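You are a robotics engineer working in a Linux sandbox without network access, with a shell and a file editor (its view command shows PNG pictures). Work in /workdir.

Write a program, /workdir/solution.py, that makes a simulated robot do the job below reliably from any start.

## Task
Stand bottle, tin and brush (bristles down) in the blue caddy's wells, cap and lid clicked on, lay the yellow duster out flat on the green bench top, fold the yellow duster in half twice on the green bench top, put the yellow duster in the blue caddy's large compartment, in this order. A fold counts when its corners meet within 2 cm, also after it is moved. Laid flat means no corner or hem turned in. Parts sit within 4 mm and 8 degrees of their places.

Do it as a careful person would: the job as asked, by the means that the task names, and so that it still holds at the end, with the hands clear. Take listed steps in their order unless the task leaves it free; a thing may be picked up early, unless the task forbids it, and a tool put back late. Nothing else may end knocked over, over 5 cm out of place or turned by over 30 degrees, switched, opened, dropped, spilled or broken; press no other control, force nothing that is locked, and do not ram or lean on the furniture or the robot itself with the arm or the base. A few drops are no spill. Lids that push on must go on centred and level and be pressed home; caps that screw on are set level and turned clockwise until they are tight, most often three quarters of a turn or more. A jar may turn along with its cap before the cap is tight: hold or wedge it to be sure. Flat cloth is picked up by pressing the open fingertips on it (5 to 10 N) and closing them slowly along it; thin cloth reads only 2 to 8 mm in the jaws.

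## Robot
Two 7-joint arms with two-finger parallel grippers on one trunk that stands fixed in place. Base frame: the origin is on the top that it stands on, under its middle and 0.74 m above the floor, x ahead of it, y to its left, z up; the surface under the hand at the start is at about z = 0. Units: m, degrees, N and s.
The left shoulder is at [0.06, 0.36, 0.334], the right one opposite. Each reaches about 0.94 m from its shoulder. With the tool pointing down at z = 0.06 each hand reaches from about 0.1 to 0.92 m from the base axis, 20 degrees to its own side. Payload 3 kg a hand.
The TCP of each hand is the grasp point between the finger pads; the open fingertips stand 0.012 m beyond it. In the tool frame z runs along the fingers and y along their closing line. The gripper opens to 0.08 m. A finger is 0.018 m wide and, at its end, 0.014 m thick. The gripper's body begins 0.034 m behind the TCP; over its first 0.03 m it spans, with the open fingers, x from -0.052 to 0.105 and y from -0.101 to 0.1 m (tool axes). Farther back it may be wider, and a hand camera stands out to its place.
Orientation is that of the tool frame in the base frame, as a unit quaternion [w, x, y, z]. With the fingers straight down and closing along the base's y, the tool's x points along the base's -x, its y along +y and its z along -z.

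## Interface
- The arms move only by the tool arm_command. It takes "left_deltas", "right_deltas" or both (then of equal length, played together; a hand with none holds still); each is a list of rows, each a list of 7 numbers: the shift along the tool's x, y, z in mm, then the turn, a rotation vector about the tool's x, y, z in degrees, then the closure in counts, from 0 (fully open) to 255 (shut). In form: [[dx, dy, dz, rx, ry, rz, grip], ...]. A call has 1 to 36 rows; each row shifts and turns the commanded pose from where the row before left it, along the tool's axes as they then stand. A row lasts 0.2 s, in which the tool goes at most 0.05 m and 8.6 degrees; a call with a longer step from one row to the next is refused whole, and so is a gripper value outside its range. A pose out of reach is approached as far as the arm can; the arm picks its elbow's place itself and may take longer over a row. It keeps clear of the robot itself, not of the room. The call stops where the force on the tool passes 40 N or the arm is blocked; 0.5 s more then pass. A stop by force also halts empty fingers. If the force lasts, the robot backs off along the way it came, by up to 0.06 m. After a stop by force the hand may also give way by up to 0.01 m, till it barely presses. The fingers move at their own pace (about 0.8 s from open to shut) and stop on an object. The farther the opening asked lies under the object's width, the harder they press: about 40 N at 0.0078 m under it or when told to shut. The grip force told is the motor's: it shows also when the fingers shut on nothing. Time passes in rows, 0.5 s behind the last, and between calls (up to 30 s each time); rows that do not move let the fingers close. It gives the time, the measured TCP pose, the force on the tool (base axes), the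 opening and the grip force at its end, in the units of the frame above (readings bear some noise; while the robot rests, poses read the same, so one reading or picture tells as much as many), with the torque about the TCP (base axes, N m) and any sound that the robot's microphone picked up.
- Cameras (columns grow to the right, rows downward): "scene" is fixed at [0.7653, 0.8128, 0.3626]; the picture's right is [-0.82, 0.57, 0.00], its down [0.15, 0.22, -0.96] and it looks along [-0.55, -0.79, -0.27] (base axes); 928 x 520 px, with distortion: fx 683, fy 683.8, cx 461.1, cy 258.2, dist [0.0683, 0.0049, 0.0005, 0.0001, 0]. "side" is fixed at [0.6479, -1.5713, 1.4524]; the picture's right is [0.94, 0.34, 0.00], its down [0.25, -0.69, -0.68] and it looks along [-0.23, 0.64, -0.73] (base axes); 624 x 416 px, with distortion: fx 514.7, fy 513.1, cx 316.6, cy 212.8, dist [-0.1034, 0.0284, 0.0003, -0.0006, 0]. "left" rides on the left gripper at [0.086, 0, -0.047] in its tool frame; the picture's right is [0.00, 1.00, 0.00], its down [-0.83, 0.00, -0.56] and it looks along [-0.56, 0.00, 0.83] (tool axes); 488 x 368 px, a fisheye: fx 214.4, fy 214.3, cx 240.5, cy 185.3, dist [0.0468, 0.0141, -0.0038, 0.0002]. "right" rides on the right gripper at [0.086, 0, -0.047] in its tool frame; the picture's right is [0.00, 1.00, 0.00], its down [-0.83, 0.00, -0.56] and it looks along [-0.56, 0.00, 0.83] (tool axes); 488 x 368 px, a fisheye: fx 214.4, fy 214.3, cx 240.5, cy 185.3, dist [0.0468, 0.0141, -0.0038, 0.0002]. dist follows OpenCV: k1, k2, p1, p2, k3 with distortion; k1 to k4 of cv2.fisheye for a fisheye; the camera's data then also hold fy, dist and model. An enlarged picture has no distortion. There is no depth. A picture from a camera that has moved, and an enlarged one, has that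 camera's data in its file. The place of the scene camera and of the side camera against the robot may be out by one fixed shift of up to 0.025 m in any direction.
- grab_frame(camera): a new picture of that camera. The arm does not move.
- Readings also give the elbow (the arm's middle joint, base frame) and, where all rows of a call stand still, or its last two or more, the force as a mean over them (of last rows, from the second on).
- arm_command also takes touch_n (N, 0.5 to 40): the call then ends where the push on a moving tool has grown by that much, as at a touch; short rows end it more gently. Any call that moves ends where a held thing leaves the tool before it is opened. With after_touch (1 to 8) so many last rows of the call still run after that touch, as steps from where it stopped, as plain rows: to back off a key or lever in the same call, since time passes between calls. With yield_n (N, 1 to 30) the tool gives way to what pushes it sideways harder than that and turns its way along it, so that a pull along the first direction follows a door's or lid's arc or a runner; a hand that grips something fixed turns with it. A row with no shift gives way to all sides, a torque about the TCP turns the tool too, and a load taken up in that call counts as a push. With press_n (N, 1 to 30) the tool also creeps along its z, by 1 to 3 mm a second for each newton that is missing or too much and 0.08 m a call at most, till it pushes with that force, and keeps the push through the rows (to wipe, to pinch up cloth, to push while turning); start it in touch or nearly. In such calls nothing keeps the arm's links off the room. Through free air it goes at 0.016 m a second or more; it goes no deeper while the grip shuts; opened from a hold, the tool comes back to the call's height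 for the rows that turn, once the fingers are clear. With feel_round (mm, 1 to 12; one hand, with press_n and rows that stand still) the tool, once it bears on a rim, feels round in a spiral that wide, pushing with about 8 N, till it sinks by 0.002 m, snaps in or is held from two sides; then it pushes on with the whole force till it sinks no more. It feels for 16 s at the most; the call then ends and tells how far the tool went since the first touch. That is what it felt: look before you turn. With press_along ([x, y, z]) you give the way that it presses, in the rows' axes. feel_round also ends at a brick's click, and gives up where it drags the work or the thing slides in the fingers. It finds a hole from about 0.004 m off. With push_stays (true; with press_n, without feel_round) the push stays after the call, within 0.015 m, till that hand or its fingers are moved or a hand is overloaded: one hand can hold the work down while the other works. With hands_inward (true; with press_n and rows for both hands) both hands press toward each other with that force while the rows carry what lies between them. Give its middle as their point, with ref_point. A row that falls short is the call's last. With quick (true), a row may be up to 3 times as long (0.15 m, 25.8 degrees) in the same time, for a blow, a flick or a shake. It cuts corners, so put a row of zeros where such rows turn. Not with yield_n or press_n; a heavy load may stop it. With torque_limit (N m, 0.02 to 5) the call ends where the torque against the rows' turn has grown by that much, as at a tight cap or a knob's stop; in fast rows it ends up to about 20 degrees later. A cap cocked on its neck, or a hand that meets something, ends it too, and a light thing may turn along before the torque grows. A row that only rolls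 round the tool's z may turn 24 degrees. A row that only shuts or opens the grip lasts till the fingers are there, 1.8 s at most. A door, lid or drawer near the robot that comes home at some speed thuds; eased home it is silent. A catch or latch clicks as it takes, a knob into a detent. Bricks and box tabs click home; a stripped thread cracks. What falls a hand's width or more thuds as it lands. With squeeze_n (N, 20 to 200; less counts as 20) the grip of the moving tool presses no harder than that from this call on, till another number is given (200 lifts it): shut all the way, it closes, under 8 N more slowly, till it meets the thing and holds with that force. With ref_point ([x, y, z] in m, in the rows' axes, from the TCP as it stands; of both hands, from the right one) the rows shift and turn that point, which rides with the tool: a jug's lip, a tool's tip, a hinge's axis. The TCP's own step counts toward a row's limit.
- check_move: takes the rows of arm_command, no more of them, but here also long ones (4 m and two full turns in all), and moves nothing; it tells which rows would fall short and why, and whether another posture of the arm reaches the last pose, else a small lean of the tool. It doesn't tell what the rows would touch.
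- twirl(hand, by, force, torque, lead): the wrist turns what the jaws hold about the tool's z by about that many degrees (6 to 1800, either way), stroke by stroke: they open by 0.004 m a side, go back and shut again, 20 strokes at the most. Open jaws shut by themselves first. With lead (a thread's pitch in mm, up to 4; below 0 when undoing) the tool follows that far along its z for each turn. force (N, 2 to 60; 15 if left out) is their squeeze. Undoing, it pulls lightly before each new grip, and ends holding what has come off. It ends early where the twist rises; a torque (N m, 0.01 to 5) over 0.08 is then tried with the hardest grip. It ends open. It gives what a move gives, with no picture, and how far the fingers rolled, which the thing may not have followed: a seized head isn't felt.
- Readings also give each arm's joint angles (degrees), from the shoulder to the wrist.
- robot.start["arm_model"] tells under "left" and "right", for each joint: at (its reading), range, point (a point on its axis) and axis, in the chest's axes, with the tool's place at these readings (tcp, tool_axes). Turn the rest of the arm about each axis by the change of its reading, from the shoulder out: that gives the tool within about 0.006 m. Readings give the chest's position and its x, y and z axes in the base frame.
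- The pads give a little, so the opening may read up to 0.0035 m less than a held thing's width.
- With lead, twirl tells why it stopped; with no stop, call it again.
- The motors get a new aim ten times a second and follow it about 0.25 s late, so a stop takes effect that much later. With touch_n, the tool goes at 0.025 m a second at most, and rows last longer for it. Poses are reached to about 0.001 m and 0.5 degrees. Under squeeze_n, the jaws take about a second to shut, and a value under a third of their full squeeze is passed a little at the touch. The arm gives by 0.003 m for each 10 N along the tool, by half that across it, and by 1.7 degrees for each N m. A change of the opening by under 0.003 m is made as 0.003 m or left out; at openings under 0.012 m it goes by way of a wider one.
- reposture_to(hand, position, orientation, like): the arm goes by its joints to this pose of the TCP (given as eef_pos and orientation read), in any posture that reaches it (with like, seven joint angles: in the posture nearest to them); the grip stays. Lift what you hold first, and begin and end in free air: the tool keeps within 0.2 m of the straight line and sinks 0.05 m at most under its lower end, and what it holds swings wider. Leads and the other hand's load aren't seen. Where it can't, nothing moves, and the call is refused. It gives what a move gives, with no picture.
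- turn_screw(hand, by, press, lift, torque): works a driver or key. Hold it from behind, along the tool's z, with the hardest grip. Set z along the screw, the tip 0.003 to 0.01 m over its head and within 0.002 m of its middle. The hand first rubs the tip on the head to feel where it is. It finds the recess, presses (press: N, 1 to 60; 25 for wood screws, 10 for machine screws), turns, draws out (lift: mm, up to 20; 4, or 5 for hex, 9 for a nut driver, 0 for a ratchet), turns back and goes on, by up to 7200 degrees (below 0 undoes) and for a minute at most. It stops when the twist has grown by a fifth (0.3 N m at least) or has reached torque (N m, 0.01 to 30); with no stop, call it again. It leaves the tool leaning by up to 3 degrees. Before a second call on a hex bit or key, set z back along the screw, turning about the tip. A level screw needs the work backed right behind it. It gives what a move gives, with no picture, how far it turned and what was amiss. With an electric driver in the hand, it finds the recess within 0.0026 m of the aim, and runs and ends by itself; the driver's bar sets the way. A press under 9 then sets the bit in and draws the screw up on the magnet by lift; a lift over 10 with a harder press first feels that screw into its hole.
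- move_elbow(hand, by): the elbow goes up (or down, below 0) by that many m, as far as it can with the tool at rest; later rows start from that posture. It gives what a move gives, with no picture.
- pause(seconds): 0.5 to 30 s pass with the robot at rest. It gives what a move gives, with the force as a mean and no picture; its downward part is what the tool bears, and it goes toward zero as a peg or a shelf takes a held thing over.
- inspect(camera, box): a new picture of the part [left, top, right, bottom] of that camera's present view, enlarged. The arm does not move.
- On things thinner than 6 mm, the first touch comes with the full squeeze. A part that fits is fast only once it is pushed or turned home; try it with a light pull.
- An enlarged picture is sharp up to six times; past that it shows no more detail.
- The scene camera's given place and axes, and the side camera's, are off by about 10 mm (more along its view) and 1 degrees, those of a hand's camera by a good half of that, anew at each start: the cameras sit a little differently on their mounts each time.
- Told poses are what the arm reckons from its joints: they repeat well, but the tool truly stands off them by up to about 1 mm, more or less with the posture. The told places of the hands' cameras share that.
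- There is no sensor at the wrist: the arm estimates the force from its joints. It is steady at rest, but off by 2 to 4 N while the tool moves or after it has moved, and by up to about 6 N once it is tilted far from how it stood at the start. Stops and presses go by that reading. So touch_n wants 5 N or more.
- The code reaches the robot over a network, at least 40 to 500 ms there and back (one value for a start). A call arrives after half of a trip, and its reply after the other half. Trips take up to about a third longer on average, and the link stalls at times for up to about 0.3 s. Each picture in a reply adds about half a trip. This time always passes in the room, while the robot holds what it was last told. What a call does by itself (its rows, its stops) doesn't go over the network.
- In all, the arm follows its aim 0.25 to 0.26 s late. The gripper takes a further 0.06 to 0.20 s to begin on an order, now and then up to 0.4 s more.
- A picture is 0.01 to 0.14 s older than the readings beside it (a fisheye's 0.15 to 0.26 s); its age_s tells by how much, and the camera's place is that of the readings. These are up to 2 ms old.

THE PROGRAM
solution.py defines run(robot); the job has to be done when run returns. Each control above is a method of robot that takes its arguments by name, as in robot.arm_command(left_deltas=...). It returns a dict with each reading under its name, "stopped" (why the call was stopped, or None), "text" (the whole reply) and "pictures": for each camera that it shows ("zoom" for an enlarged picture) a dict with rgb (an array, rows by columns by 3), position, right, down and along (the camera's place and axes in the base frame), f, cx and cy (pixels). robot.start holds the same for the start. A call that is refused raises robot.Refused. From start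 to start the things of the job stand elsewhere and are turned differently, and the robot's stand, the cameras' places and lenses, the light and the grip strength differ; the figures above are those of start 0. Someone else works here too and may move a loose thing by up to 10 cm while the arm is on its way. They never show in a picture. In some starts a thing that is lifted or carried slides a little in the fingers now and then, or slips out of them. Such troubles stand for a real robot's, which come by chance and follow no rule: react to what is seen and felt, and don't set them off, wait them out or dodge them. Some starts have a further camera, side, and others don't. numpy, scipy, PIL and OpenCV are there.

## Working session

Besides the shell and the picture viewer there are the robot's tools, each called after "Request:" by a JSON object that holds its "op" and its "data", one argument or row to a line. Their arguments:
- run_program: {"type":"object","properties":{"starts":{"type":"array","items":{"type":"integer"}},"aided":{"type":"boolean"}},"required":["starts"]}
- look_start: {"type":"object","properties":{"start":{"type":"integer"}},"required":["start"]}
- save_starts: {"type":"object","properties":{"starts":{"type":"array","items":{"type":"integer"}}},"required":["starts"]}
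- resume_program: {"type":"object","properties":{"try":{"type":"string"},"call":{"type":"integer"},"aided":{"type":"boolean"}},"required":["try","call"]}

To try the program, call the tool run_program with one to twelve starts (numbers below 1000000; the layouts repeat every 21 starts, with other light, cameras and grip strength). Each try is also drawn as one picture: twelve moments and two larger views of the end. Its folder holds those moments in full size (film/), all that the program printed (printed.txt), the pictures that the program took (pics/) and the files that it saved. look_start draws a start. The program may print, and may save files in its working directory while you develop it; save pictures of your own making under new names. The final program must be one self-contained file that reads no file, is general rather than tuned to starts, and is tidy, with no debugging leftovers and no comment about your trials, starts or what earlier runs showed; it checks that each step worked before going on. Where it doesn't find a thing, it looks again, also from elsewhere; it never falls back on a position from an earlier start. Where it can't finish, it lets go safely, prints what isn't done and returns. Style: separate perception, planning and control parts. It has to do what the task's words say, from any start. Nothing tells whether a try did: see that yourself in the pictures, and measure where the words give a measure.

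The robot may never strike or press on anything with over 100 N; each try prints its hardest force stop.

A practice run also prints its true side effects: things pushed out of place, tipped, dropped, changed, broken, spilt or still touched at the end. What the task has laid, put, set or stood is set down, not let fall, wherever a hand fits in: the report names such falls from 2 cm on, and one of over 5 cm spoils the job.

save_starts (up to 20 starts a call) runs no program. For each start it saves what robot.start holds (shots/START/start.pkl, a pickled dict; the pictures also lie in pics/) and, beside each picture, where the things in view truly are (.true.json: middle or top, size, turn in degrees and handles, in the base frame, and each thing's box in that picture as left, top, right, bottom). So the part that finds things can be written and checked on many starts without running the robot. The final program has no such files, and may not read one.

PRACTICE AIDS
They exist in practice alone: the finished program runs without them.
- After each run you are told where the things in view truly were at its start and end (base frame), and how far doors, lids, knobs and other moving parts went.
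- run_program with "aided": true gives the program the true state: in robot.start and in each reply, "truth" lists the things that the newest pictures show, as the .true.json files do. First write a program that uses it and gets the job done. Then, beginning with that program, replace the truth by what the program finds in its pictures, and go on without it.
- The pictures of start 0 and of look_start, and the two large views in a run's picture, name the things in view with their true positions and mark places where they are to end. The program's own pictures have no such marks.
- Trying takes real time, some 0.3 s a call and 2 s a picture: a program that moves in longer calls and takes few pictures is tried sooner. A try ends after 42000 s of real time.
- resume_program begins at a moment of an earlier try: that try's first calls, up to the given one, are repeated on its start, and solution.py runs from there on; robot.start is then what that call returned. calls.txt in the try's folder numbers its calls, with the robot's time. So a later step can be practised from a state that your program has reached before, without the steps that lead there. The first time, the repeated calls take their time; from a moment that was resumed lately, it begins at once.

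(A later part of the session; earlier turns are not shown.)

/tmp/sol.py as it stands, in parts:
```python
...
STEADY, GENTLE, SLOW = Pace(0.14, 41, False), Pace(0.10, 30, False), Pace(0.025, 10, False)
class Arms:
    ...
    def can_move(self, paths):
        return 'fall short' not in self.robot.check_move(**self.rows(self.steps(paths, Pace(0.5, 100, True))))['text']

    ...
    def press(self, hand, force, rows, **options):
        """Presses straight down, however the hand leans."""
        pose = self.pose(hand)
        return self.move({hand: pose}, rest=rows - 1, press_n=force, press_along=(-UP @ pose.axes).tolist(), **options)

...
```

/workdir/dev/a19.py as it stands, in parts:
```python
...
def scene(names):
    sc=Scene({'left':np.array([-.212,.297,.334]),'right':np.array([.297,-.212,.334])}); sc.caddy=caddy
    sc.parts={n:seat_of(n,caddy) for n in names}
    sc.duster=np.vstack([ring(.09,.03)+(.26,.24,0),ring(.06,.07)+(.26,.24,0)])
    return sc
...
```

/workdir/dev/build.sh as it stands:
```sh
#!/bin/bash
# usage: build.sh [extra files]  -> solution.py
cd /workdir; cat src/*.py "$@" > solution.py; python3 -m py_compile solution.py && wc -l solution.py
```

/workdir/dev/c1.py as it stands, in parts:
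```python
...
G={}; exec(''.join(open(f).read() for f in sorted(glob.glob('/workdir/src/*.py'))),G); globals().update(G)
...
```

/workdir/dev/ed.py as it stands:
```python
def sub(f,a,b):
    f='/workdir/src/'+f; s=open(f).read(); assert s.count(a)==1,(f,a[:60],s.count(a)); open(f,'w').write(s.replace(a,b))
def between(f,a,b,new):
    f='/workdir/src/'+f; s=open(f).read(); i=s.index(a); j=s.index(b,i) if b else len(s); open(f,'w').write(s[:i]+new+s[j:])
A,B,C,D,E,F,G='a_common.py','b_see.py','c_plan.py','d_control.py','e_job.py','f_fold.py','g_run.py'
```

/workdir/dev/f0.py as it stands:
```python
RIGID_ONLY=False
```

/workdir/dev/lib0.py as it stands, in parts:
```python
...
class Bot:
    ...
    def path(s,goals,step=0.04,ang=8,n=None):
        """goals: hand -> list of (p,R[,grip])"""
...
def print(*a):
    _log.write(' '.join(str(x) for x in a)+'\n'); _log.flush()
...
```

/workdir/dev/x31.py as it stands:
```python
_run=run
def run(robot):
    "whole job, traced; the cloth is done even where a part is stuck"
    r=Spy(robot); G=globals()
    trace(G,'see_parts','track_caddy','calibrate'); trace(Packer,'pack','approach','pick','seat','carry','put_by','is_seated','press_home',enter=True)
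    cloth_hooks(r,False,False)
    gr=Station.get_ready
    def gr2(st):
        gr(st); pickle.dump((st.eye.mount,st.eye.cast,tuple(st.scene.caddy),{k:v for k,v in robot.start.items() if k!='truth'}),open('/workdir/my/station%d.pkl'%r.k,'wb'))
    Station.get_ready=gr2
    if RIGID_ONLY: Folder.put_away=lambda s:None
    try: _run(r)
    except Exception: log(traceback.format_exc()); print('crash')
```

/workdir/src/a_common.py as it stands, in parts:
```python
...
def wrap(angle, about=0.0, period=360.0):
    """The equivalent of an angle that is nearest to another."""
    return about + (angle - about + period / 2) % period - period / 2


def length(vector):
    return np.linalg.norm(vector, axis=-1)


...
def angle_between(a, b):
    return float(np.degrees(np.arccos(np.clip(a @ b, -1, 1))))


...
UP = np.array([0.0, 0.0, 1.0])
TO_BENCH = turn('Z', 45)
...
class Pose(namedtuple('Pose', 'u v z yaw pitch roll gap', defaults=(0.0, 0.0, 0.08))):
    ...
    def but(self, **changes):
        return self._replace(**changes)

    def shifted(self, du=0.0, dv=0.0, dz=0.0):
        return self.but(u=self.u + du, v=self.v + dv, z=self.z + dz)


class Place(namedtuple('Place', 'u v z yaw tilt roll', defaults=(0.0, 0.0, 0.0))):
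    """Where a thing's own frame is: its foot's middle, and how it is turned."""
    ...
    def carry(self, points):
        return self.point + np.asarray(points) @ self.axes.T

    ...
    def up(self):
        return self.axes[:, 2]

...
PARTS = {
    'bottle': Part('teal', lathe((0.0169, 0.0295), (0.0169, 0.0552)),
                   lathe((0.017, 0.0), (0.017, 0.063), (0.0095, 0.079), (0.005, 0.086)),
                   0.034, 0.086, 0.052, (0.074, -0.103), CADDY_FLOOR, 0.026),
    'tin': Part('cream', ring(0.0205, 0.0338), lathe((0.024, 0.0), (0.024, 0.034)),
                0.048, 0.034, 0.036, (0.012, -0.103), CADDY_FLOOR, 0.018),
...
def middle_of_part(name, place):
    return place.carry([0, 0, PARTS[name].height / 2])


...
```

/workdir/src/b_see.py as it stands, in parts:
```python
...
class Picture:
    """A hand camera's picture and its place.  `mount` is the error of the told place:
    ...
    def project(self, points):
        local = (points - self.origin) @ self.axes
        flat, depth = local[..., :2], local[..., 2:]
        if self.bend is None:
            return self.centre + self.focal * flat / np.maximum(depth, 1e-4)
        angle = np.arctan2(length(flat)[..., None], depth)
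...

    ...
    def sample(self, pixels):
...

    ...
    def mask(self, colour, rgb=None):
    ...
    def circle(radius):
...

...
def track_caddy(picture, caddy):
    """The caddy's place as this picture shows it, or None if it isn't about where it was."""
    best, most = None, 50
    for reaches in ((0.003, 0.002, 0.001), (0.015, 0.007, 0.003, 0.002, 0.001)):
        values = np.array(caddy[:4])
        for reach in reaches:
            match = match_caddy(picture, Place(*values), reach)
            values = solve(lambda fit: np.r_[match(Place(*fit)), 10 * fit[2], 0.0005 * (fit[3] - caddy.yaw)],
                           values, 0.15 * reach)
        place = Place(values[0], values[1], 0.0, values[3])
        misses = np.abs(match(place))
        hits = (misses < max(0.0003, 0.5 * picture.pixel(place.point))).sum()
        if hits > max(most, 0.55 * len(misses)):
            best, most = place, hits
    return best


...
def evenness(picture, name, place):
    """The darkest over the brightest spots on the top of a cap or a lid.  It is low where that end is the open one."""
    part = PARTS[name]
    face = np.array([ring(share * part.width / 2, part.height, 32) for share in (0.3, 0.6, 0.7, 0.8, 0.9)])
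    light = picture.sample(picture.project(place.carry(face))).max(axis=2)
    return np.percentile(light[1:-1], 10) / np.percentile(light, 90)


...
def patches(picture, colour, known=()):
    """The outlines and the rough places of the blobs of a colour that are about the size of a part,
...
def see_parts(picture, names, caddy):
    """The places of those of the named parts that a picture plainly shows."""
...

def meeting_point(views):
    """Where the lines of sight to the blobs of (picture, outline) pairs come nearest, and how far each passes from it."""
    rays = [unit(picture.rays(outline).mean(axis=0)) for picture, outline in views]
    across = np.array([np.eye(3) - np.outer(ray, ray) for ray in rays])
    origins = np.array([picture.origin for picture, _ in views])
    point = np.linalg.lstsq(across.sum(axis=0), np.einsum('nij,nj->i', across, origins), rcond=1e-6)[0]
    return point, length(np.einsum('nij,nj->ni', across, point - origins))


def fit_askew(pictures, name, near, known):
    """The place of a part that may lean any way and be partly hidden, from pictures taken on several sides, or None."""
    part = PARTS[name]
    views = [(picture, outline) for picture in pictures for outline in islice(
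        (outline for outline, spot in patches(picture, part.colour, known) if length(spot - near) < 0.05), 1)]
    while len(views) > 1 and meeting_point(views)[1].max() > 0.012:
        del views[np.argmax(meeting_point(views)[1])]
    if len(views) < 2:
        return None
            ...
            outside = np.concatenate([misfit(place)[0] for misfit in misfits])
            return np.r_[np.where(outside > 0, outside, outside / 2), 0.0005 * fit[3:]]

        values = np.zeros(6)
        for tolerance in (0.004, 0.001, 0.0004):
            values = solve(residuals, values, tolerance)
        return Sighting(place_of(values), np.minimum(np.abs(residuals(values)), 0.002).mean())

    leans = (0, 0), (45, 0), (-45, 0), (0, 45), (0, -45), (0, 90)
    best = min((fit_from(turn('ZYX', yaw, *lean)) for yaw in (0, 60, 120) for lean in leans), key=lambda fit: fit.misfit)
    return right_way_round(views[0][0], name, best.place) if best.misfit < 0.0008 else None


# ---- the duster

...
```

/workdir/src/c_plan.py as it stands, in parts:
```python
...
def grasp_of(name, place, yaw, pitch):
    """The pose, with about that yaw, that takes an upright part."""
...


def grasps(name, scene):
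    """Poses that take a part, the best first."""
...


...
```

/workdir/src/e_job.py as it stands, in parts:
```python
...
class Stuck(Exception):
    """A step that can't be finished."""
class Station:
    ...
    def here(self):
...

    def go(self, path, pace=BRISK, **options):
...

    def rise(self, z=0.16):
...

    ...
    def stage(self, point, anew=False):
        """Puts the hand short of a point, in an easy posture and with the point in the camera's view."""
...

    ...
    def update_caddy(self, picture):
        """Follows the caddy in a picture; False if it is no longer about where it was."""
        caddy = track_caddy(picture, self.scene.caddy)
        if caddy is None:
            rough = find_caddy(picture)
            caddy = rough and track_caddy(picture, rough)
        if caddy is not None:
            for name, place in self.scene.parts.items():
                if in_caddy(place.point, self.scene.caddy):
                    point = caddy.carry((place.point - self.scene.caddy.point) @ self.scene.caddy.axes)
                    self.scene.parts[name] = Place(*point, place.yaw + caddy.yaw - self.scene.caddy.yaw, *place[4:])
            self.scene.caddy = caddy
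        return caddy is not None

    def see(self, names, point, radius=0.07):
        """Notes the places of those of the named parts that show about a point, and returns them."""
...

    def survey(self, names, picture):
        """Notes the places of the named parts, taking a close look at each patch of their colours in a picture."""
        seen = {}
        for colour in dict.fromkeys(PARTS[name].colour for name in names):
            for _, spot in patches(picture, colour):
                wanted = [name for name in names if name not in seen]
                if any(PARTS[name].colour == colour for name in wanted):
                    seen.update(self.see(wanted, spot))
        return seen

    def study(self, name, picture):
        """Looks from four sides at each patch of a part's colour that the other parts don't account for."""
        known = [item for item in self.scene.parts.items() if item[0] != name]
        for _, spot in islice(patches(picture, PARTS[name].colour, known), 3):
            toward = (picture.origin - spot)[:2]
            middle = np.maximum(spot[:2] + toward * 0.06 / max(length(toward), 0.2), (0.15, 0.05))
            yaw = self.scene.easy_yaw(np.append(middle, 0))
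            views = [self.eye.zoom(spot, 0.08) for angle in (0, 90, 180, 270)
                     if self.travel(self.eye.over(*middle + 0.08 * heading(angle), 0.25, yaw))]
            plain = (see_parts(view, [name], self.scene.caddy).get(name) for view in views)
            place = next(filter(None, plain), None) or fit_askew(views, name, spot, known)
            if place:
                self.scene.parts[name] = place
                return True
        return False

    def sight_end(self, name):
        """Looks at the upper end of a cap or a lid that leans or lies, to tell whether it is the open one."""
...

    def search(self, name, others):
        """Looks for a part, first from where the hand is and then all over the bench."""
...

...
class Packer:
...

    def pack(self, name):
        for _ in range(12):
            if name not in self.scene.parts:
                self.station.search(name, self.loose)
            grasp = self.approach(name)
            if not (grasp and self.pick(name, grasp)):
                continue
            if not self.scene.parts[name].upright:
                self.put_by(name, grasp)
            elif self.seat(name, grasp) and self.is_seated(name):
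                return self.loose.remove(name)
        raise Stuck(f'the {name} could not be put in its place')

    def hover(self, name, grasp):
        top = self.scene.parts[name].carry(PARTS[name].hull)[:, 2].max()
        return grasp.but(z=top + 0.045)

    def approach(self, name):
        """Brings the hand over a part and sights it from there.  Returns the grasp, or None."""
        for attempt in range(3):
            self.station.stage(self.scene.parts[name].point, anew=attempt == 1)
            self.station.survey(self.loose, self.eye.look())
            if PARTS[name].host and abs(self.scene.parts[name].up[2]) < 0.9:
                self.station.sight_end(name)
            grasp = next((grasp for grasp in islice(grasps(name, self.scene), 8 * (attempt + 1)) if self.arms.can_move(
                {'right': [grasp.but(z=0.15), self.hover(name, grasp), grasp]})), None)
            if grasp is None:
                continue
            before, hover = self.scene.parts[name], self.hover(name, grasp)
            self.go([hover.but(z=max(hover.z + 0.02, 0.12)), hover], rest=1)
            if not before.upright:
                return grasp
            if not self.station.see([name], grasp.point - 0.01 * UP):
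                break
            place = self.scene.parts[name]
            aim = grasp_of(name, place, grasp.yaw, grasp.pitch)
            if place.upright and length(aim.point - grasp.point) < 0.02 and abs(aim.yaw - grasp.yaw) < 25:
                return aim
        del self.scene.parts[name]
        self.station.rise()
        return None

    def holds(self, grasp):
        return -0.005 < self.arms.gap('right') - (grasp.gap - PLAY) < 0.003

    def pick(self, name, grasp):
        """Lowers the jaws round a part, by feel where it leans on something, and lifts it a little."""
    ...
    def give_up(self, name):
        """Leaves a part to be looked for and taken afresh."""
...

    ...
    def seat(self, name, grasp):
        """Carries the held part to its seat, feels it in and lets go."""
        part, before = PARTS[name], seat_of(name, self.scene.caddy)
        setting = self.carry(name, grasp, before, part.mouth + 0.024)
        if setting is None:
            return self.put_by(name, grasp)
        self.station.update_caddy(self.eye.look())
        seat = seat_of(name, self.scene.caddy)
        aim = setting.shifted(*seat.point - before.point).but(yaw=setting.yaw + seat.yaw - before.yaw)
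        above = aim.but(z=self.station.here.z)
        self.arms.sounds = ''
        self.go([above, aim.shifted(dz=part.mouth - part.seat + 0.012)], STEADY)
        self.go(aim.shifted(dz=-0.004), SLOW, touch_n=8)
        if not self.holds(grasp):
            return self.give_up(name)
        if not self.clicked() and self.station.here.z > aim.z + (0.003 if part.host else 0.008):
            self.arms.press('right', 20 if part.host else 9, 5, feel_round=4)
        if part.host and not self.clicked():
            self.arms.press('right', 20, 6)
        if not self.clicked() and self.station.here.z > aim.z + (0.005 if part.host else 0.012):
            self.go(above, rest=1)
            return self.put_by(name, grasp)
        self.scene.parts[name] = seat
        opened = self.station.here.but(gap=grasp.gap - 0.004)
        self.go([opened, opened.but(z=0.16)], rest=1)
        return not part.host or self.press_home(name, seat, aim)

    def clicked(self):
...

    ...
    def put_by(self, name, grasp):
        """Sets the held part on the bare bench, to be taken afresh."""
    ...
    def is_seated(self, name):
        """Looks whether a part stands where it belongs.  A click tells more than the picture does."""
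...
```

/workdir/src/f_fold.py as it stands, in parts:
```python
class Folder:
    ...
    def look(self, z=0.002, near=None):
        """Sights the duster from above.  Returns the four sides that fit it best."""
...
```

```bash
cd /workdir && grep -A9 -E ">> pick \(., cap, \(0.48(65|44)" runs/092_start23/log.txt | grep -v "changed by as much as" | cut -c1-190; cd dev; cat > a22.py <<'E'
from c1 import *
import time
np.set_printoptions(precision=4,suppress=True,linewidth=200)
tiles=[]
for f in sorted(glob.glob('/workdir/runs/092_start24/study*.pkl'),key=lambda f:int(f.split('study')[1][:-4]))[:8]:
    ds,name,near,known,t=pickle.load(open(f,'rb')); views=[]
    for d in ds: p=Picture.__new__(Picture); p.__dict__.update(d); views.append(p)
    o=fit_askew(views,name,near,[(n,Place(*p)) for n,p in known]); print(f[-12:],name,near,len(views),o and (middle_of_part(name,o),angle_between(o.up,UP)),TO_BENCH@t['centre'],t['tilt'])
    if length(near-TO_BENCH@t['centre'])<.06 and not tiles: tiles=[cv2.resize(np.clip(p.rgb,0,255).astype(np.uint8),(380,380)) for p in views]
if tiles: cv2.imwrite('/workdir/my/m.png',np.hstack(tiles)[...,::-1])
E
python3 a22.py
```

```text
>> pick (., cap, (0.4865, 0.0851, 0.0164, -43.5219, 45, -15, 0.0420))
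  #388 t280.4 w851 r [0.4816 0.0803 0.0399] [-43.8  45.2 -15. ] F [ 2. -1. -2.] gap 0.0419 gf 0 q [-112  -39  116  157  107   79   -5]
  #389 t281.8 w853 r [0.4844 0.0819 0.0301] [-43.7  45.1 -15.1] F [ 1. -1. -1.] gap 0.0419 gf 0 q [-114  -41  119  156  108   80   -6]
  #390 t282.6 w855 r [0.4845 0.0817 0.0326] [-43.2  45.2 -15.1] F [ 2. -2. -3.] gap 0.0419 gf 0 q [-114  -41  118  156  107   80   -5]
  #391 t284.1 w857 r [0.4839 0.0818 0.1596] [-43.3  44.6 -15. ] F [ 1. -1. -3.] gap 0.0579 gf 0 q [-74 -34  72 164  90  77  12]
<< pick  False
  #392 grab_frame
  #393 inspect
   = see_parts [] {}
--
>> pick (., cap, (0.4865, 0.0849, 0.0166, -43.5220, 45, -15, 0.0420))
  #409 t303.0 w898 r [0.4818 0.08   0.0401] [-43.9  45.1 -15.2] F [ 1. -2. -4.] gap 0.0419 gf 0 q [-119  -32  122  157  104   71   -6]
  #410 t304.4 w901 r [0.4834 0.0829 0.0294] [-43.6  44.9 -15.1] F [ 2. -2. -2.] gap 0.0419 gf 0 q [-121  -35  124  156  106   73   -7]
      T bottle [0.6937 0.1365 0.047 ] yaw 128.0 tilt 0
      T tin [0.6307 0.1358 0.021 ] yaw -1.0 tilt 0
      T brush [0.5487 0.1358 0.029 ] yaw -44.0 tilt 16
      T caddy [0.6187 0.2397 0.013 ] yaw 135.0 tilt 0
  #411 t305.2 w902 r [0.4834 0.0832 0.0315] [-43.6  44.9 -15.1] F [ 1. -3. -2.] gap 0.0419 gf 0 q [-120  -34  124  156  105   72   -7]
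  #412 t307.4 w905 r [0.4846 0.0832 0.1605] [-43.7  44.9 -14.6] F [ 1. -1. -4.] gap 0.0579 gf 0 q [-68 -25  66 163  86  69  13]
--
>> pick (., cap, (0.4844, 0.0855, 0.0199, -33.5400, 15, -30, 0.0420))
  #431 t327.5 w947 r [0.4777 0.0749 0.0416] [-33.8  14.9 -30. ] F [-0. -1. -1.] gap 0.0419 gf 0 q [-10  13  20 157 146  22 -62]
  #432 t329.1 w949 r [0.4807 0.0816 0.0299] [-33.9  15.  -29.8] F [ 1. -2.  0.] gap 0.0419 gf 0 q [ -9  16  18 155 148  22 -64]
  #433 t329.9 w950 r [0.4806 0.0812 0.0314] [-33.3  14.9 -29.8] F [ 1. -1. -1.] gap 0.0419 gf 0 q [ -9  16  18 155 147  22 -64]
  #434 t331.2 w952 r [0.4808 0.0806 0.0433] [-33.3  14.9 -29.8] F [ 1. -1. -2.] gap 0.0 gf 16 q [ -9  13  20 156 145  21 -60]
      T cap [0.4766 0.0962 0.012 ] yaw -149.0 tilt 88
  #435 t332.9 w955 r [0.4807 0.0805 0.1606] [-33.5  15.1 -29.7] F [ 1. -1. -2.] gap 0.016 gf 0 q [ -4 -17  25 168 106  18  -5]
<< pick  False
  #436 grab_frame
/study92.pkl brush [0.1001 0.3911 0.03  ] 4 None [0.1011 0.3868 0.035 ] 82
/study99.pkl brush [0.3851 0.4345 0.03  ] 3 None [0.1011 0.3868 0.035 ] 82
study117.pkl brush [-0.282   0.1244  0.03  ] 4 None [0.1011 0.3868 0.035 ] 82
study125.pkl brush [0.1038 0.3758 0.03  ] 4 None [0.1011 0.3868 0.035 ] 82
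study133.pkl brush [0.2591 0.2591 0.03  ] 4 None [0.1011 0.3868 0.035 ] 82
study148.pkl brush [0.1    0.3869 0.03  ] 4 None [0.1011 0.3868 0.035 ] 82
study156.pkl brush [0.3317 0.2031 0.03  ] 4 None [0.1011 0.3868 0.035 ] 82
study164.pkl brush [0.3028 0.2791 0.03  ] 4 None [0.1011 0.3868 0.035 ] 82
```

View /workdir/my/m.png

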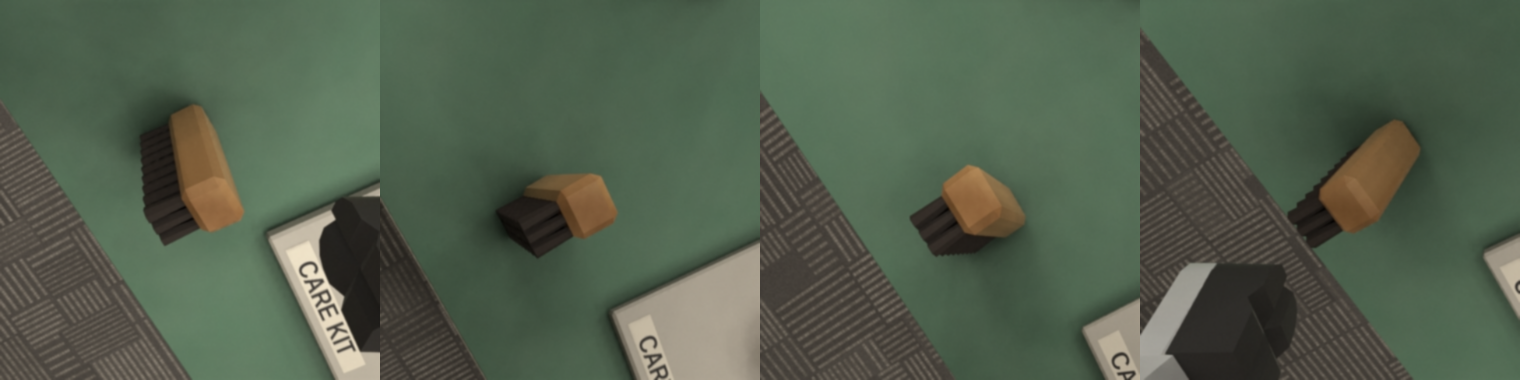

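```bash
cd /workdir && python3 - <<'E'
import sys; sys.path.insert(0,'dev')
from ed import *
sub(B,"        if hits > max(most, 0.55 * len(misses)):","        if hits > max(most, 0.55 * len(misses)) and length(place.point - caddy.point) < 0.025:")
sub(B,"    light = picture.sample(picture.project(place.carry(face))).max(axis=2)\n","    light = picture.sample(picture.project(place.carry(face))).max(axis=2) + 1\n")
sub(B,"(0, 45), (0, -45), (0, 90)\n","(0, 45), (0, -45), (0, 90), (80, 0)\n")
sub(E,"""            caddy = rough and track_caddy(picture, rough)
""","""            caddy = track_caddy(picture, rough) if rough and abs(wrap(rough.yaw - self.scene.caddy.yaw)) < 45 else None
""")
sub(E,'''    def survey(self, names, picture):''','''    def watch(self, name, point):
        """Looks at a part till it keeps still; False if it doesn't show plainly."""
        for _ in range(4):
            before = self.scene.parts[name]
            if not self.see([name], point):
                return False
            if length(self.scene.parts[name].point - before.point) < 0.003:
                break
        return True

    def survey(self, names, picture):''')
sub(E,'''            plain = (see_parts(view, [name], self.scene.caddy).get(name) for view in views)
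            place = next(filter(None, plain), None) or fit_askew(views, name, spot, known)
''','''            place = agreed_place(views, name, self.scene.caddy) or fit_askew(views, name, spot, known)
''')
sub(B,'''def meeting_point(views):''','''def agreed_place(pictures, name, caddy):
    """The place at which at least three pictures plainly show a part, or None."""
    places = list(filter(None, (see_parts(picture, [name], caddy).get(name) for picture in pictures)))
    return next((place for place in places if sum(length(place.point - other.point) < 0.004 for other in places) >= 3), None)


def meeting_point(views):''')
between(E,"    def pack(self, name):","    def hover(",'''    def pack(self, name):
        misses = 0
        for _ in range(12):
            if name not in self.scene.parts:
                self.station.search(name, self.loose)
            grasp = self.approach(name, misses)
            misses = 0 if grasp and self.pick(name, grasp) else misses + 1
            if misses:
                continue
            if not self.scene.parts[name].upright:
                self.put_by(name, grasp)
            elif self.seat(name, grasp) and self.is_seated(name):
                return self.loose.remove(name)
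        raise Stuck(f'the {name} could not be put in its place')

''')
between(E,"    def approach(self, name):","    def holds(",'''    def approach(self, name, misses):
        """Brings the hand over a part and sights it from there.  Returns the grasp, or None.
        A part that is askew is tried another way after each miss."""
        for attempt in range(3):
            self.station.stage(self.scene.parts[name].point, anew=attempt == 1)
            self.station.survey([other for other in self.loose if other != name or self.scene.parts[name].upright],
                                self.eye.look())
            if PARTS[name].host and abs(self.scene.parts[name].up[2]) < 0.9:
                self.station.sight_end(name)
            first = 0 if self.scene.parts[name].upright else 3 * (misses % 3)
            grasp = next((grasp for grasp in islice(grasps(name, self.scene), first, first + 8 * (attempt + 1))
                          if self.arms.can_move({'right': [grasp.but(z=0.15), self.hover(name, grasp), grasp]})), None)
            if grasp is None:
                continue
            hover = self.hover(name, grasp)
            self.go([hover.but(z=max(hover.z + 0.02, 0.12)), hover], rest=1)
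            if not self.scene.parts[name].upright:
                return grasp
            if self.station.watch(name, grasp.point - 0.01 * UP):
                place = self.scene.parts[name]
                aim = grasp_of(name, place, grasp.yaw, grasp.pitch)
                if place.upright and length(aim.point - grasp.point) < 0.02 and abs(aim.yaw - grasp.yaw) < 25:
                    return aim
                continue
            self.station.rise()
            if not self.station.study(name, self.eye.look()):
                break
        del self.scene.parts[name]
        self.station.rise()
        return None

''')
between(E,"        self.go(aim.shifted(dz=-0.004), SLOW, touch_n=8)\n","        self.scene.parts[name] = seat\n",'''        touched = not self.go(aim.shifted(dz=-0.006), SLOW, touch_n=8)
        if not self.holds(grasp):
            return self.give_up(name)
        if touched and not self.clicked() and self.station.here.z > aim.z + (0.003 if part.host else 0.008):
            self.arms.press('right', 20 if part.host else 9, 5, feel_round=4)
        if touched and part.host and not self.clicked():
            self.arms.press('right', 20, 6)
        if not self.clicked() and (self.station.here.z > aim.z + (0.005 if part.host else 0.012) or part.host and not touched):
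            self.go(above, rest=1)
            return self.put_by(name, grasp)
''')
E
cd dev; python3 a22.py | head -6; grep -h -B1 -A3 "STOP.*force on the tool" ../runs/07[3-6]*/log.txt | grep -E "t[0-9.]+ w" | awk '{print $5,$6,$7,$8}' | head -0; grep -h -A7 "^<< carry  (0.[67]" ../runs/09[12]*/log.txt ../runs/076*/log.txt | grep -E "^<< carry|t[0-9.]+ w|STOP|heard" | cut -c1-75 | head -60
```

```text
/study92.pkl brush [0.1001 0.3911 0.03  ] 4 None [0.1011 0.3868 0.035 ] 82
/study99.pkl brush [0.3851 0.4345 0.03  ] 3 None [0.1011 0.3868 0.035 ] 82
study117.pkl brush [-0.282   0.1244  0.03  ] 4 None [0.1011 0.3868 0.035 ] 82
study125.pkl brush [0.1038 0.3758 0.03  ] 4 None [0.1011 0.3868 0.035 ] 82
study133.pkl brush [0.2591 0.2591 0.03  ] 4 None [0.1011 0.3868 0.035 ] 82
study148.pkl brush [0.1    0.3869 0.03  ] 4 None [0.1011 0.3868 0.035 ] 82
<< carry  (0.6940, 0.1378, 0.0560, 182.1302, -15, 0.0000, 0.0460)
  #32 t43.8 w117 r [0.6637 0.1144 0.0996] [-177.8  -15.1   -0.1] F [-0.  1.
  #33 t45.4 w119 r [0.6637 0.1146 0.0994] [-177.8  -15.1   -0.1] F [-0.  1.
  #34 t47.0 w122 r [0.6639 0.1148 0.1591] [-177.8  -15.    -0.1] F [-0.  0.
<< carry  (0.6125, -0.0606, 0.0170, 124.2210, 0, 0, 0.0460)
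  #74 t85.3 w202 r [ 0.612  -0.0605  0.0162] [124.1   0.   -0.3] F [-1.  0.
     STOP stopped in row 3 (right hand): the force on the tool changed by a
  #75 t86.5 w204 r [ 0.6119 -0.0604  0.0161] [124.1   0.   -0.3] F [-1.  0.
  #76 t88.8 w208 r [ 0.6113 -0.0605  0.1297] [124.    0.    0.4] F [-0.  1.
<< carry  (0.6089, -0.0483, 0.0580, -56.0461, -45, 0, 0.0460)
  #145 t147.4 w364 r [ 0.6085 -0.0482  0.0578] [-56.  -45.    0.1] F [-2.  
     STOP stopped in row 4 (right hand): the force on the tool changed by a
  #146 t148.6 w366 r [ 0.6085 -0.0482  0.0578] [-55.9 -45.1   0. ] F [-2.  
  #147 t150.5 w369 r [ 0.6087 -0.0485  0.1592] [-55.9 -44.8   0.1] F [-2.  
<< carry  (0.6935, 0.1359, 0.0560, 72.4223, -15, 0.0000, 0.0460)
  #190 t185.9 w479 r [0.6937 0.1372 0.0901] [ 72.7 -15.   -0.1] F [ 0.  1. 
  #191 t188.6 w488 r [0.6935 0.1382 0.056 ] [ 72.7 -15.   -0.1] F [0. 1. 0.
     STOP stopped in row 8 (right hand): the force on the tool changed by a
  #192 t190.6 w493 r [0.6923 0.1381 0.1597] [ 72.7 -14.9  -0.1] F [-0.  2. 
<< carry  (0.6929, 0.1378, 0.0560, 86.6386, -15, 0.0000, 0.0460)
  #233 t224.4 w595 r [0.6929 0.1367 0.09  ] [ 86.6 -15.    0. ] F [-1.  1. 
  #234 t227.0 w604 r [0.6928 0.1378 0.0563] [ 87.1 -15.1  -0.1] F [-1.  1. 
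     STOP stopped in row 8 (right hand): the force on the tool changed by a
  #235 t229.0 w609 r [0.692  0.1378 0.1593] [ 87.1 -15.   -0. ] F [-1.  2. 
<< carry  (0.6305, 0.1378, 0.0400, 45.1490, -15, 0.0000, 0.0600)
  #270 t270.5 w720 r [0.6121 0.1698 0.0784] [ 45.4 -14.9  -0.2] F [-1. -0. 
  #271 t271.9 w722 r [0.6122 0.1697 0.0784] [ 45.4 -15.1  -0.2] F [-1. -0. 
  #272 t273.7 w726 r [0.6115 0.1693 0.1605] [ 45.4 -15.2  -0.1] F [-0.  0. 
<< carry  (0.6101, 0.0098, 0.0240, 95.2806, 21, 0, 0.0600)
  #309 t310.7 w838 r [0.6102 0.0097 0.0243] [95.4 21.1 -0.1] F [-0.  2.  0.
     STOP stopped in row 3 (right hand): the force on the tool changed by a
  #310 t311.9 w840 r [0.6102 0.0097 0.0242] [95.4 21.1 -0.1] F [0. 2. 0.] g
  #311 t313.7 w844 r [0.6089 0.0097 0.1602] [95.4 20.9 -0. ] F [-1.  1. -1.
<< carry  (0.6301, 0.1369, 0.0400, 45.0906, -15, 0.0000, 0.0600)
  #349 t344.1 w945 r [0.6306 0.1373 0.0666] [ 44.9 -14.8  -0.1] F [-1.  1. 
  #350 t346.6 w951 r [0.6302 0.1386 0.0399] [ 45.  -15.2   0.2] F [-1.  2. 
     STOP stopped in row 7 (right hand): the force on the tool changed by a
<< carry  (0.6967, 0.1386, 0.0890, 175.4969, -15, 0.0000, 0.0380)
  #619 t649.9 w1746 r [0.6801 0.1571 0.1354] [175.3 -14.5  -0. ] F [ 0.  0.
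  #620 t651.3 w1749 r [0.6802 0.1568 0.1353] [175.3 -14.5  -0. ] F [ 0.  0.
  #621 t652.8 w1751 r [0.68   0.1561 0.1601] [175.3 -14.7   0.5] F [-2.  1.
<< carry  (0.6967, 0.1386, 0.0890, 122.1126, -15, 0.0000, 0.0380)
  #659 t701.0 w1849 r [0.6969 0.1387 0.1186] [122.2 -15.   -0.2] F [-0.  1.
  #660 t702.7 w1853 r [0.6971 0.1392 0.1067] [122.2 -15.   -0.1] F [-2.  1.
     STOP stopped in row 5 (right hand): the force on the tool changed by a
<< carry  (0.7000, -0.0200, 0.0165, 122.1126, -15, 0.0000, 0.0380)
  #666 t728.8 w1920 r [ 0.6999 -0.0187  0.0163] [122.  -15.   -0.2] F [0. 0
     STOP stopped in row 3 (right hand): the force on the tool changed by a
  #667 t730.0 w1922 r [ 0.7002 -0.0198  0.0162] [122.  -15.   -0.2] F [0. 0
  #668 t732.0 w1926 r [ 0.6995 -0.0204  0.1598] [121.9 -15.1   0.4] F [ 0. 
<< carry  (0.6977, 0.1378, 0.0890, 70.6099, -15, 0.0000, 0.0380)
  #683 t747.6 w1964 r [0.6961 0.1384 0.1191] [ 70.5 -15.2   0. ] F [0. 1. 0
  #684 t749.3 w1969 r [0.6972 0.139  0.1071] [ 70.5 -15.2   0. ] F [-0.  0.
     STOP stopped in row 5 (right hand): the force on the tool changed by a
  #685 t766.7 w2013 r [0.6978 0.1392 0.1071] [ 69.3 -15.5   0.1] F [-1. -0.
<< carry  (0.7000, -0.0200, 0.0165, 70.6099, -15, 0.0000, 0.0380)
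  #690 t775.5 w2034 r [ 0.7001 -0.0194  0.017 ] [ 70.7 -14.9  -0. ] F [-1. 
     STOP stopped in row 4 (right hand): the force on the tool changed by a
  #691 t776.9 w2036 r [ 0.7001 -0.0194  0.0169] [ 70.7 -14.9  -0. ] F [-1. 
  #692 t779.3 w2040 r [ 0.6998 -0.0204  0.1598] [ 70.5 -15.4   0.1] F [-1. 
```

```bash
cd /workdir/dev; cat > a23.py <<'E'
from c1 import *
import time
np.set_printoptions(precision=4,suppress=True,linewidth=200)
ds,name,near,known,t=pickle.load(open('/workdir/runs/092_start24/study92.pkl','rb')); views=[]
for d in ds: p=Picture.__new__(Picture); p.__dict__.update(d); views.append(p)
vs=[(p,o) for p in views for o,s in islice(((o,s) for o,s in patches(p,'wood') if length(s-near)<.05),1)]
print(len(vs),meeting_point(vs))
src=open('/workdir/src/b_see.py').read(); i=src.index('def fit_askew'); j=src.index('# ---- the duster')
exec(src[i:j].replace('    return right_way','    print(best); global BEST; BEST=best.place\n    return right_way'),G); G['fit_askew'](views,name,near,[])
tiles=[]
for p in views:
    im=np.clip(p.rgb,0,255).astype(np.uint8).copy(); im[p.mask('wood')>0,2]=255
    for x in p.project(G['BEST'].carry(PARTS['brush'].hull)): cv2.circle(im,(int(x[0]),int(x[1])),2,(255,255,0),-1)
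    tiles.append(cv2.resize(im,(380,380)))
cv2.imwrite('/workdir/my/m.png',np.hstack(tiles)[...,::-1])
E
python3 a23.py
```

```text
4 (array([0.1011, 0.3796, 0.0458]), array([0.001 , 0.0014, 0.0022, 0.0015]))
Sighting(place=Place(u=np.float64(0.0939773708484253), v=np.float64(0.3549718786719919), z=np.float64(0.038996153798794814), yaw=np.float64(-89.19322993309316), tilt=np.float64(85.18257883896823), roll=np.float64(-164.10703564671888)), misfit=np.float64(0.0008382235725861084))
```

View /workdir/my/m.png

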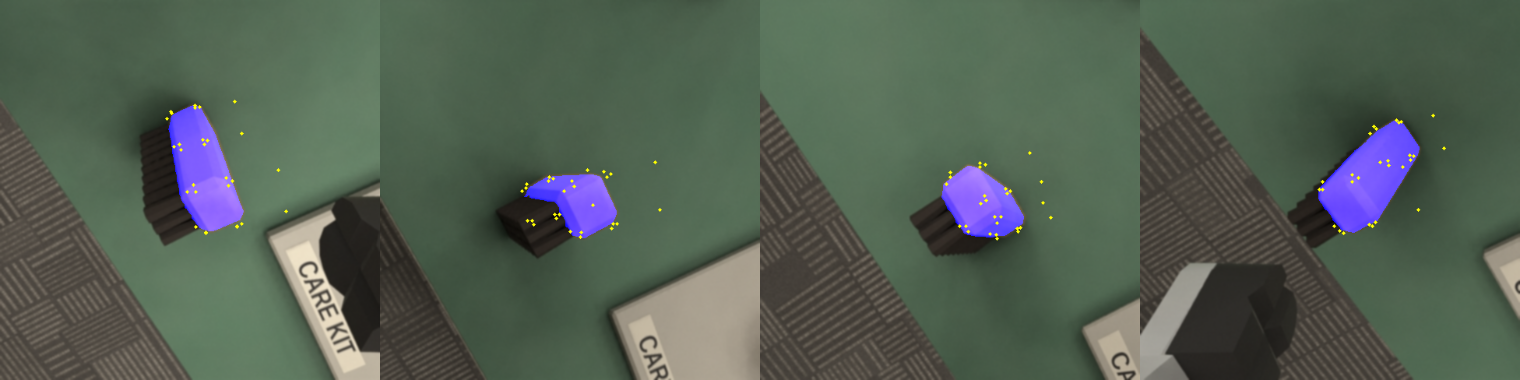

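```bash
cd /workdir && sed -i 's/if best.misfit < 0.0008 else None/if best.misfit < 0.001 else None/' src/b_see.py && cd dev && python3 a22.py; cd ..; cat dev/clothhook.py; cat dev/x30.py
```

```text
/study92.pkl brush [0.1001 0.3911 0.03  ] 4 (array([0.1027, 0.387 , 0.0363]), 85.36713547122021) [0.1011 0.3868 0.035 ] 82
/study99.pkl brush [0.3851 0.4345 0.03  ] 3 None [0.1011 0.3868 0.035 ] 82
study117.pkl brush [-0.282   0.1244  0.03  ] 4 None [0.1011 0.3868 0.035 ] 82
study125.pkl brush [0.1038 0.3758 0.03  ] 4 (array([0.1041, 0.386 , 0.0358]), 85.5900003270999) [0.1011 0.3868 0.035 ] 82
study133.pkl brush [0.2591 0.2591 0.03  ] 4 None [0.1011 0.3868 0.035 ] 82
study148.pkl brush [0.1    0.3869 0.03  ] 4 (array([0.1046, 0.3851, 0.0362]), 85.60849832549462) [0.1011 0.3868 0.035 ] 82
study156.pkl brush [0.3317 0.2031 0.03  ] 4 None [0.1011 0.3868 0.035 ] 82
study164.pkl brush [0.3028 0.2791 0.03  ] 4 None [0.1011 0.3868 0.035 ] 82
def scene_zoom(r,p,half):
    c=r.start['pictures']['scene']; d=np.array(p)@TO_BENCH-c['position']; x=c['cx']+c['f']*(d@c['right'])/(d@c['along']); y=c['cy']+c['f']*(d@c['down'])/(d@c['along'])
    k=half/length(d)*c['f']; H,W=c['rgb'].shape[:2]
    try: r.inspect(camera='scene',box=[int(max(0,x-k)),int(max(0,y-k*.7)),int(min(W,x+k)),int(min(H,y+k*.7))])
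    except r.Refused: pass
def pairs(r):
    t=r.truth.get(TN['duster'])
    if not t: return
    C=np.array(t['own_corners'])@TO_BENCH.T; d=lambda i,j,n:round(1000*length((C[i]-C[j])[:n]))
    log('   PAIRS',' '.join('%d%d:%d/%d'%(i,j,d(i,j,2),d(i,j,3)) for i in range(4) for j in range(i+1,4)),'open',t.get('lies_open'))
def cloth_hooks(r,side=True,corner=True):
    G=globals(); look=Folder.look
    def look2(s,*a,**k):
        q=look(s,*a,**k)
        if side: scene_zoom(r,[*middle_of(s.outline),.01],length(s.outline-middle_of(s.outline)).max()*1.1)
        if r.truth: rel(r)
        if q: log('   QUAD',q.corners.round(3).tolist(),'sides',(1000*q.sides).round(),'dent',round(1000*q.dent),'skew',round(1000*skew(q)))
        if corner and is_folded(q,2):
            c=q.corners[0]+(.015,.015); s.station.go(s.eye.over(*c,.20,s.arms.aim['right'].yaw),rest=2); p=s.eye.zoom(np.append(c,.01),.06)
            pickle.dump((p.__dict__,q.corners,truec(r) if r.truth else None,a[0] if a else 0),open('corner%d.pkl'%r.n,'wb'))
        return q
    Folder.look=look2
    lp=G['laying_paths']; mv=Arms.move; ups=[]; downs=[]
    def lp2(*a):
        o=lp(*a); ups.append(o[0]); downs.append(o[1]); return o
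    G['laying_paths']=lp2
    def mv2(s,paths,*a,**k):
        o=mv(s,paths,*a,**k)
        if side and ups and paths is ups[-1]:
            p=np.mean([x[-1].point for x in paths.values()],axis=0); scene_zoom(r,p*[1,1,.55],p[2]*.9+.03)
        if side and ups and paths is downs[-1]:
            p=np.mean([x[-1].point for x in paths.values()],axis=0); scene_zoom(r,(p+np.mean([x[0].point for x in paths.values()],axis=0))*[.5,.5,0]+[0,0,.02],.16)
        return o
    Arms.move=mv2
    trace(Folder,'spread','slide','fold_once','fold_again','stow','take','lift_end',enter=True); trace(G,'strip_end','cloth_lies_at','duster_is_gone','in_compartment')
def station_for(robot):
    "a station for a fresh or a resumed run"
    r=Spy(robot); f='/workdir/my/station%d.pkl'%r.k
    if 'arm_model' in robot.start and robot.start['t']<0.01:
        st=Station(r); st.get_ready(); pickle.dump((st.eye.mount,st.eye.cast,tuple(st.scene.caddy),{k:v for k,v in robot.start.items() if k!='truth'}),open(f,'wb'))
    else:
        mount,cast,caddy,r.start=pickle.load(open(f,'rb')); st=Station(r); st.eye.mount,st.eye.cast,st.scene.caddy=mount,cast,Place(*caddy)
        st.arms.state=robot.start if 'left_eef_pos' in robot.start else r.pause(seconds=.5)
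        for h,y in(('left',-45),('right',135)): st.arms.aim[h]=Pose(0,0,0,y,gap=0 if st.arms.state[h+'_grasp_force']>5 else st.arms.gap(h))
    return r,st
def truec(r): return np.array(r.truth[TN['duster']]['own_corners'])@TO_BENCH.T
def rel(r,tag=''):
    C=truec(r); d=C-C.mean(axis=0); D=length(C[:,None]-C[None])
    if D.max()<.1: log('   REL',tag,(1000*d).T.round().astype(int).tolist(),'at',C.mean(axis=0).round(3),'max3',round(1000*D.max()),'max2',round(1000*length(C[:,None,:2]-C[None,:,:2]).max()))
    else: log('   C',tag,(1000*C).round().astype(int).tolist(),'open',r.truth[TN['duster']].get('lies_open'),'top',r.truth[TN['duster']].get('top_z'))
def run(robot):
    try:
        r,st=station_for(robot); cloth_hooks(r,False)
        f=Folder(st); f.arms.swing_out('left',f.ASIDE,10)
        for _ in range(3):
            if f.fold_once(f.lay_out()):
                f.fold_again() and f.stow(); break
    except Stuck as e: log("STUCK",e); print(e)
    except Exception: log(traceback.format_exc()); print('crash')
```

```bash
cd /workdir && cp -r src src_bak_092 && bash dev/build.sh dev/hook.py dev/clothhook.py dev/f0.py dev/x31.py
```

```text
1960 solution.py
```

Request:
{"op": "run_program", "data": {
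  "starts": [25,26,27,28],
  "aided": true
}}

```text
start 25: the program ran to its end; ended at 607 s after 386 calls; force stops 3, the hardest at 40 N; side effects: none; picture: runs/093_start25/film.png
truly, at the start (base frame, m): spray bottle middle [0.025, 0.18, 0.051], turned 133.0 degrees; polish tin middle [0.111, 0.212, 0.025], turned 133.0 degrees; grille brush middle [0.219, 0.311, 0.025], turned 133.0 degrees; teal cap middle [0.081, 0.135, 0.02], turned 133.0 degrees; red lid middle [0.17, 0.267, 0.014], turned 133.0 degrees; yellow duster middle [0.354, -0.015, 0.019], its own corners [[0.332, -0.123, 0.001], [0.287, -0.022, 0.001], [0.302, -0.011, 0.013], [0.46, -0.025, 0.001]], 25% lying open; green bench top top [0.248, -0.177, 0.0], turned 135.0 degrees; blue caddy's large compartment top [0.636, -0.24, 0.004], turned 135.0 degrees; blue caddy middle [0.608, -0.269, 0.013], turned 135.0 degrees; panel kit board middle [0.405, -0.238, -0.186], turned 135.0 degrees
truly, at the end (base frame, m): spray bottle middle [0.589, -0.394, 0.047], turned 139.0 degrees; polish tin middle [0.545, -0.351, 0.021], turned 3.0 degrees; grille brush middle [0.493, -0.301, 0.021], turned -45.0 degrees; teal cap middle [0.589, -0.394, 0.084], turned 136.0 degrees; red lid middle [0.545, -0.351, 0.037], turned 5.0 degrees; yellow duster middle [0.408, -0.041, 0.003], its own corners [[0.408, 0.163, 0.01], [0.201, -0.04, 0.004], [0.409, -0.249, 0.004], [0.601, -0.052, 0.018]], 95% lying open; green bench top top [0.248, -0.177, 0.0], turned 135.0 degrees; blue caddy's large compartment top [0.637, -0.241, 0.004], turned 135.0 degrees; blue caddy middle [0.609, -0.269, 0.013], turned 135.0 degrees; panel kit board middle [0.405, -0.238, -0.186], turned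 135.0 degrees; care kit board middle [0.134, 0.232, 0.004], turned 133.0 degrees
Stopped, since the duster could not be laid flat. Not done: lay out, fold and stow the duster.

start 26: the program ran to its end; ended at 759 s after 420 calls; force stops 6, the hardest at 42 N; side effects: none; picture: runs/093_start26/film.png
truly, at the start (base frame, m): spray bottle middle [0.027, 0.168, 0.051], turned 130.0 degrees; polish tin middle [0.115, 0.195, 0.025], turned 130.0 degrees; grille brush middle [0.227, 0.289, 0.025], turned 130.0 degrees; teal cap middle [0.08, 0.12, 0.02], turned 130.0 degrees; red lid middle [0.176, 0.246, 0.014], turned 130.0 degrees; yellow duster middle [0.354, -0.015, 0.019], its own corners [[0.332, -0.123, 0.001], [0.287, -0.022, 0.001], [0.302, -0.011, 0.013], [0.46, -0.025, 0.001]], 25% lying open; green bench top top [0.248, -0.177, 0.0], turned 135.0 degrees; blue caddy's large compartment top [0.636, -0.24, 0.004], turned 135.0 degrees; blue caddy middle [0.608, -0.269, 0.013], turned 135.0 degrees
truly, at the end (base frame, m): spray bottle middle [0.582, -0.384, 0.047], turned 130.0 degrees; polish tin middle [0.537, -0.339, 0.021], turned 16.0 degrees; grille brush middle [0.481, -0.288, 0.021], turned -44.0 degrees; teal cap middle [0.582, -0.384, 0.084], turned 130.0 degrees; red lid middle [0.537, -0.339, 0.037], turned 7.0 degrees; yellow duster middle [0.448, 0.018, 0.008], its own corners [[0.28, 0.025, 0.001], [0.403, -0.054, 0.001], [0.596, -0.03, 0.031], [0.404, 0.142, 0.002]], 56% lying open; green bench top top [0.248, -0.177, 0.0], turned 135.0 degrees; blue caddy's large compartment top [0.628, -0.229, 0.004], turned 136.0 degrees; blue caddy middle [0.6, -0.258, 0.013], turned 136.0 degrees; care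 kit board middle [0.138, 0.215, 0.004], turned 130.0 degrees; panel kit board middle [0.405, -0.238, -0.186], turned 135.0 degrees
Stopped, since the duster could not be laid flat. Not done: lay out, fold and stow the duster.

start 27: the program ran to its end; ended at 692 s after 415 calls; force stops 4, the hardest at 40 N; side effects: none; picture: runs/093_start27/film.png
truly, at the start (base frame, m): spray bottle middle [0.029, 0.164, 0.051], turned 136.0 degrees; polish tin middle [0.114, 0.2, 0.025], turned 136.0 degrees; grille brush middle [0.216, 0.305, 0.025], turned 136.0 degrees; teal cap middle [0.087, 0.122, 0.02], turned 136.0 degrees; red lid middle [0.17, 0.258, 0.014], turned 136.0 degrees; yellow duster middle [0.354, -0.015, 0.019], its own corners [[0.332, -0.123, 0.001], [0.287, -0.022, 0.001], [0.302, -0.011, 0.013], [0.46, -0.025, 0.001]], 25% lying open; green bench top top [0.247, -0.177, 0.0], turned 135.0 degrees; blue caddy's large compartment top [0.636, -0.24, 0.004], turned 135.0 degrees; blue caddy middle [0.608, -0.269, 0.013], turned 135.0 degrees
truly, at the end (base frame, m): spray bottle middle [0.589, -0.363, 0.047], turned 153.0 degrees; polish tin middle [0.539, -0.326, 0.021], turned 13.0 degrees; grille brush middle [0.479, -0.283, 0.021], turned -37.0 degrees; teal cap middle [0.589, -0.363, 0.084], turned 144.0 degrees; red lid middle [0.539, -0.326, 0.037], turned 19.0 degrees; yellow duster middle [0.429, 0.015, 0.009], its own corners [[0.608, -0.047, 0.007], [0.379, -0.145, 0.001], [0.327, 0.094, 0.001], [0.366, 0.055, 0.005]], 60% lying open; green bench top top [0.247, -0.177, 0.0], turned 135.0 degrees; blue caddy's large compartment top [0.615, -0.205, 0.004], turned 143.0 degrees; blue caddy middle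 [0.591, -0.236, 0.013], turned 143.0 degrees; care kit board middle [0.135, 0.222, 0.004], turned 136.0 degrees
Stopped, since the duster could not be laid flat. Not done: lay out, fold and stow the duster.

start 28: the program ran to its end; ended at 493 s after 288 calls; force stops 4, the hardest at 40 N; side effects: none; picture: runs/093_start28/film.png
truly, at the start (base frame, m): spray bottle middle [0.016, 0.148, 0.051], turned 136.0 degrees; polish tin middle [0.1, 0.184, 0.025], turned 136.0 degrees; grille brush middle [0.203, 0.289, 0.025], turned 136.0 degrees; teal cap middle [0.074, 0.106, 0.02], turned 136.0 degrees; red lid middle [0.156, 0.241, 0.014], turned 136.0 degrees; yellow duster middle [0.354, -0.015, 0.019], its own corners [[0.332, -0.123, 0.001], [0.287, -0.022, 0.001], [0.302, -0.011, 0.013], [0.46, -0.025, 0.001]], 25% lying open; green bench top top [0.248, -0.177, 0.0], turned 135.0 degrees; blue caddy's large compartment top [0.636, -0.24, 0.004], turned 135.0 degrees; blue caddy middle [0.608, -0.269, 0.013], turned 135.0 degrees
truly, at the end (base frame, m): spray bottle middle [0.587, -0.394, 0.047], turned 135.0 degrees; polish tin middle [0.542, -0.35, 0.021], turned 5.0 degrees; grille brush middle [0.49, -0.296, 0.021], turned -45.0 degrees; teal cap middle [0.587, -0.394, 0.084], turned 136.0 degrees; red lid middle [0.542, -0.35, 0.037], turned 9.0 degrees; yellow duster middle [0.64, -0.236, 0.008], its own corners [[0.551, -0.212, 0.018], [0.546, -0.206, 0.016], [0.546, -0.208, 0.008], [0.546, -0.21, 0.006]], 26% lying open; green bench top top [0.248, -0.177, 0.0], turned 135.0 degrees; blue caddy's large compartment top [0.635, -0.24, 0.004], turned 135.0 degrees; blue caddy middle [0.607, -0.269, 0.013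], turned 135.0 degrees; care kit board middle [0.121, 0.206, 0.004], turned 136.0 degrees
```

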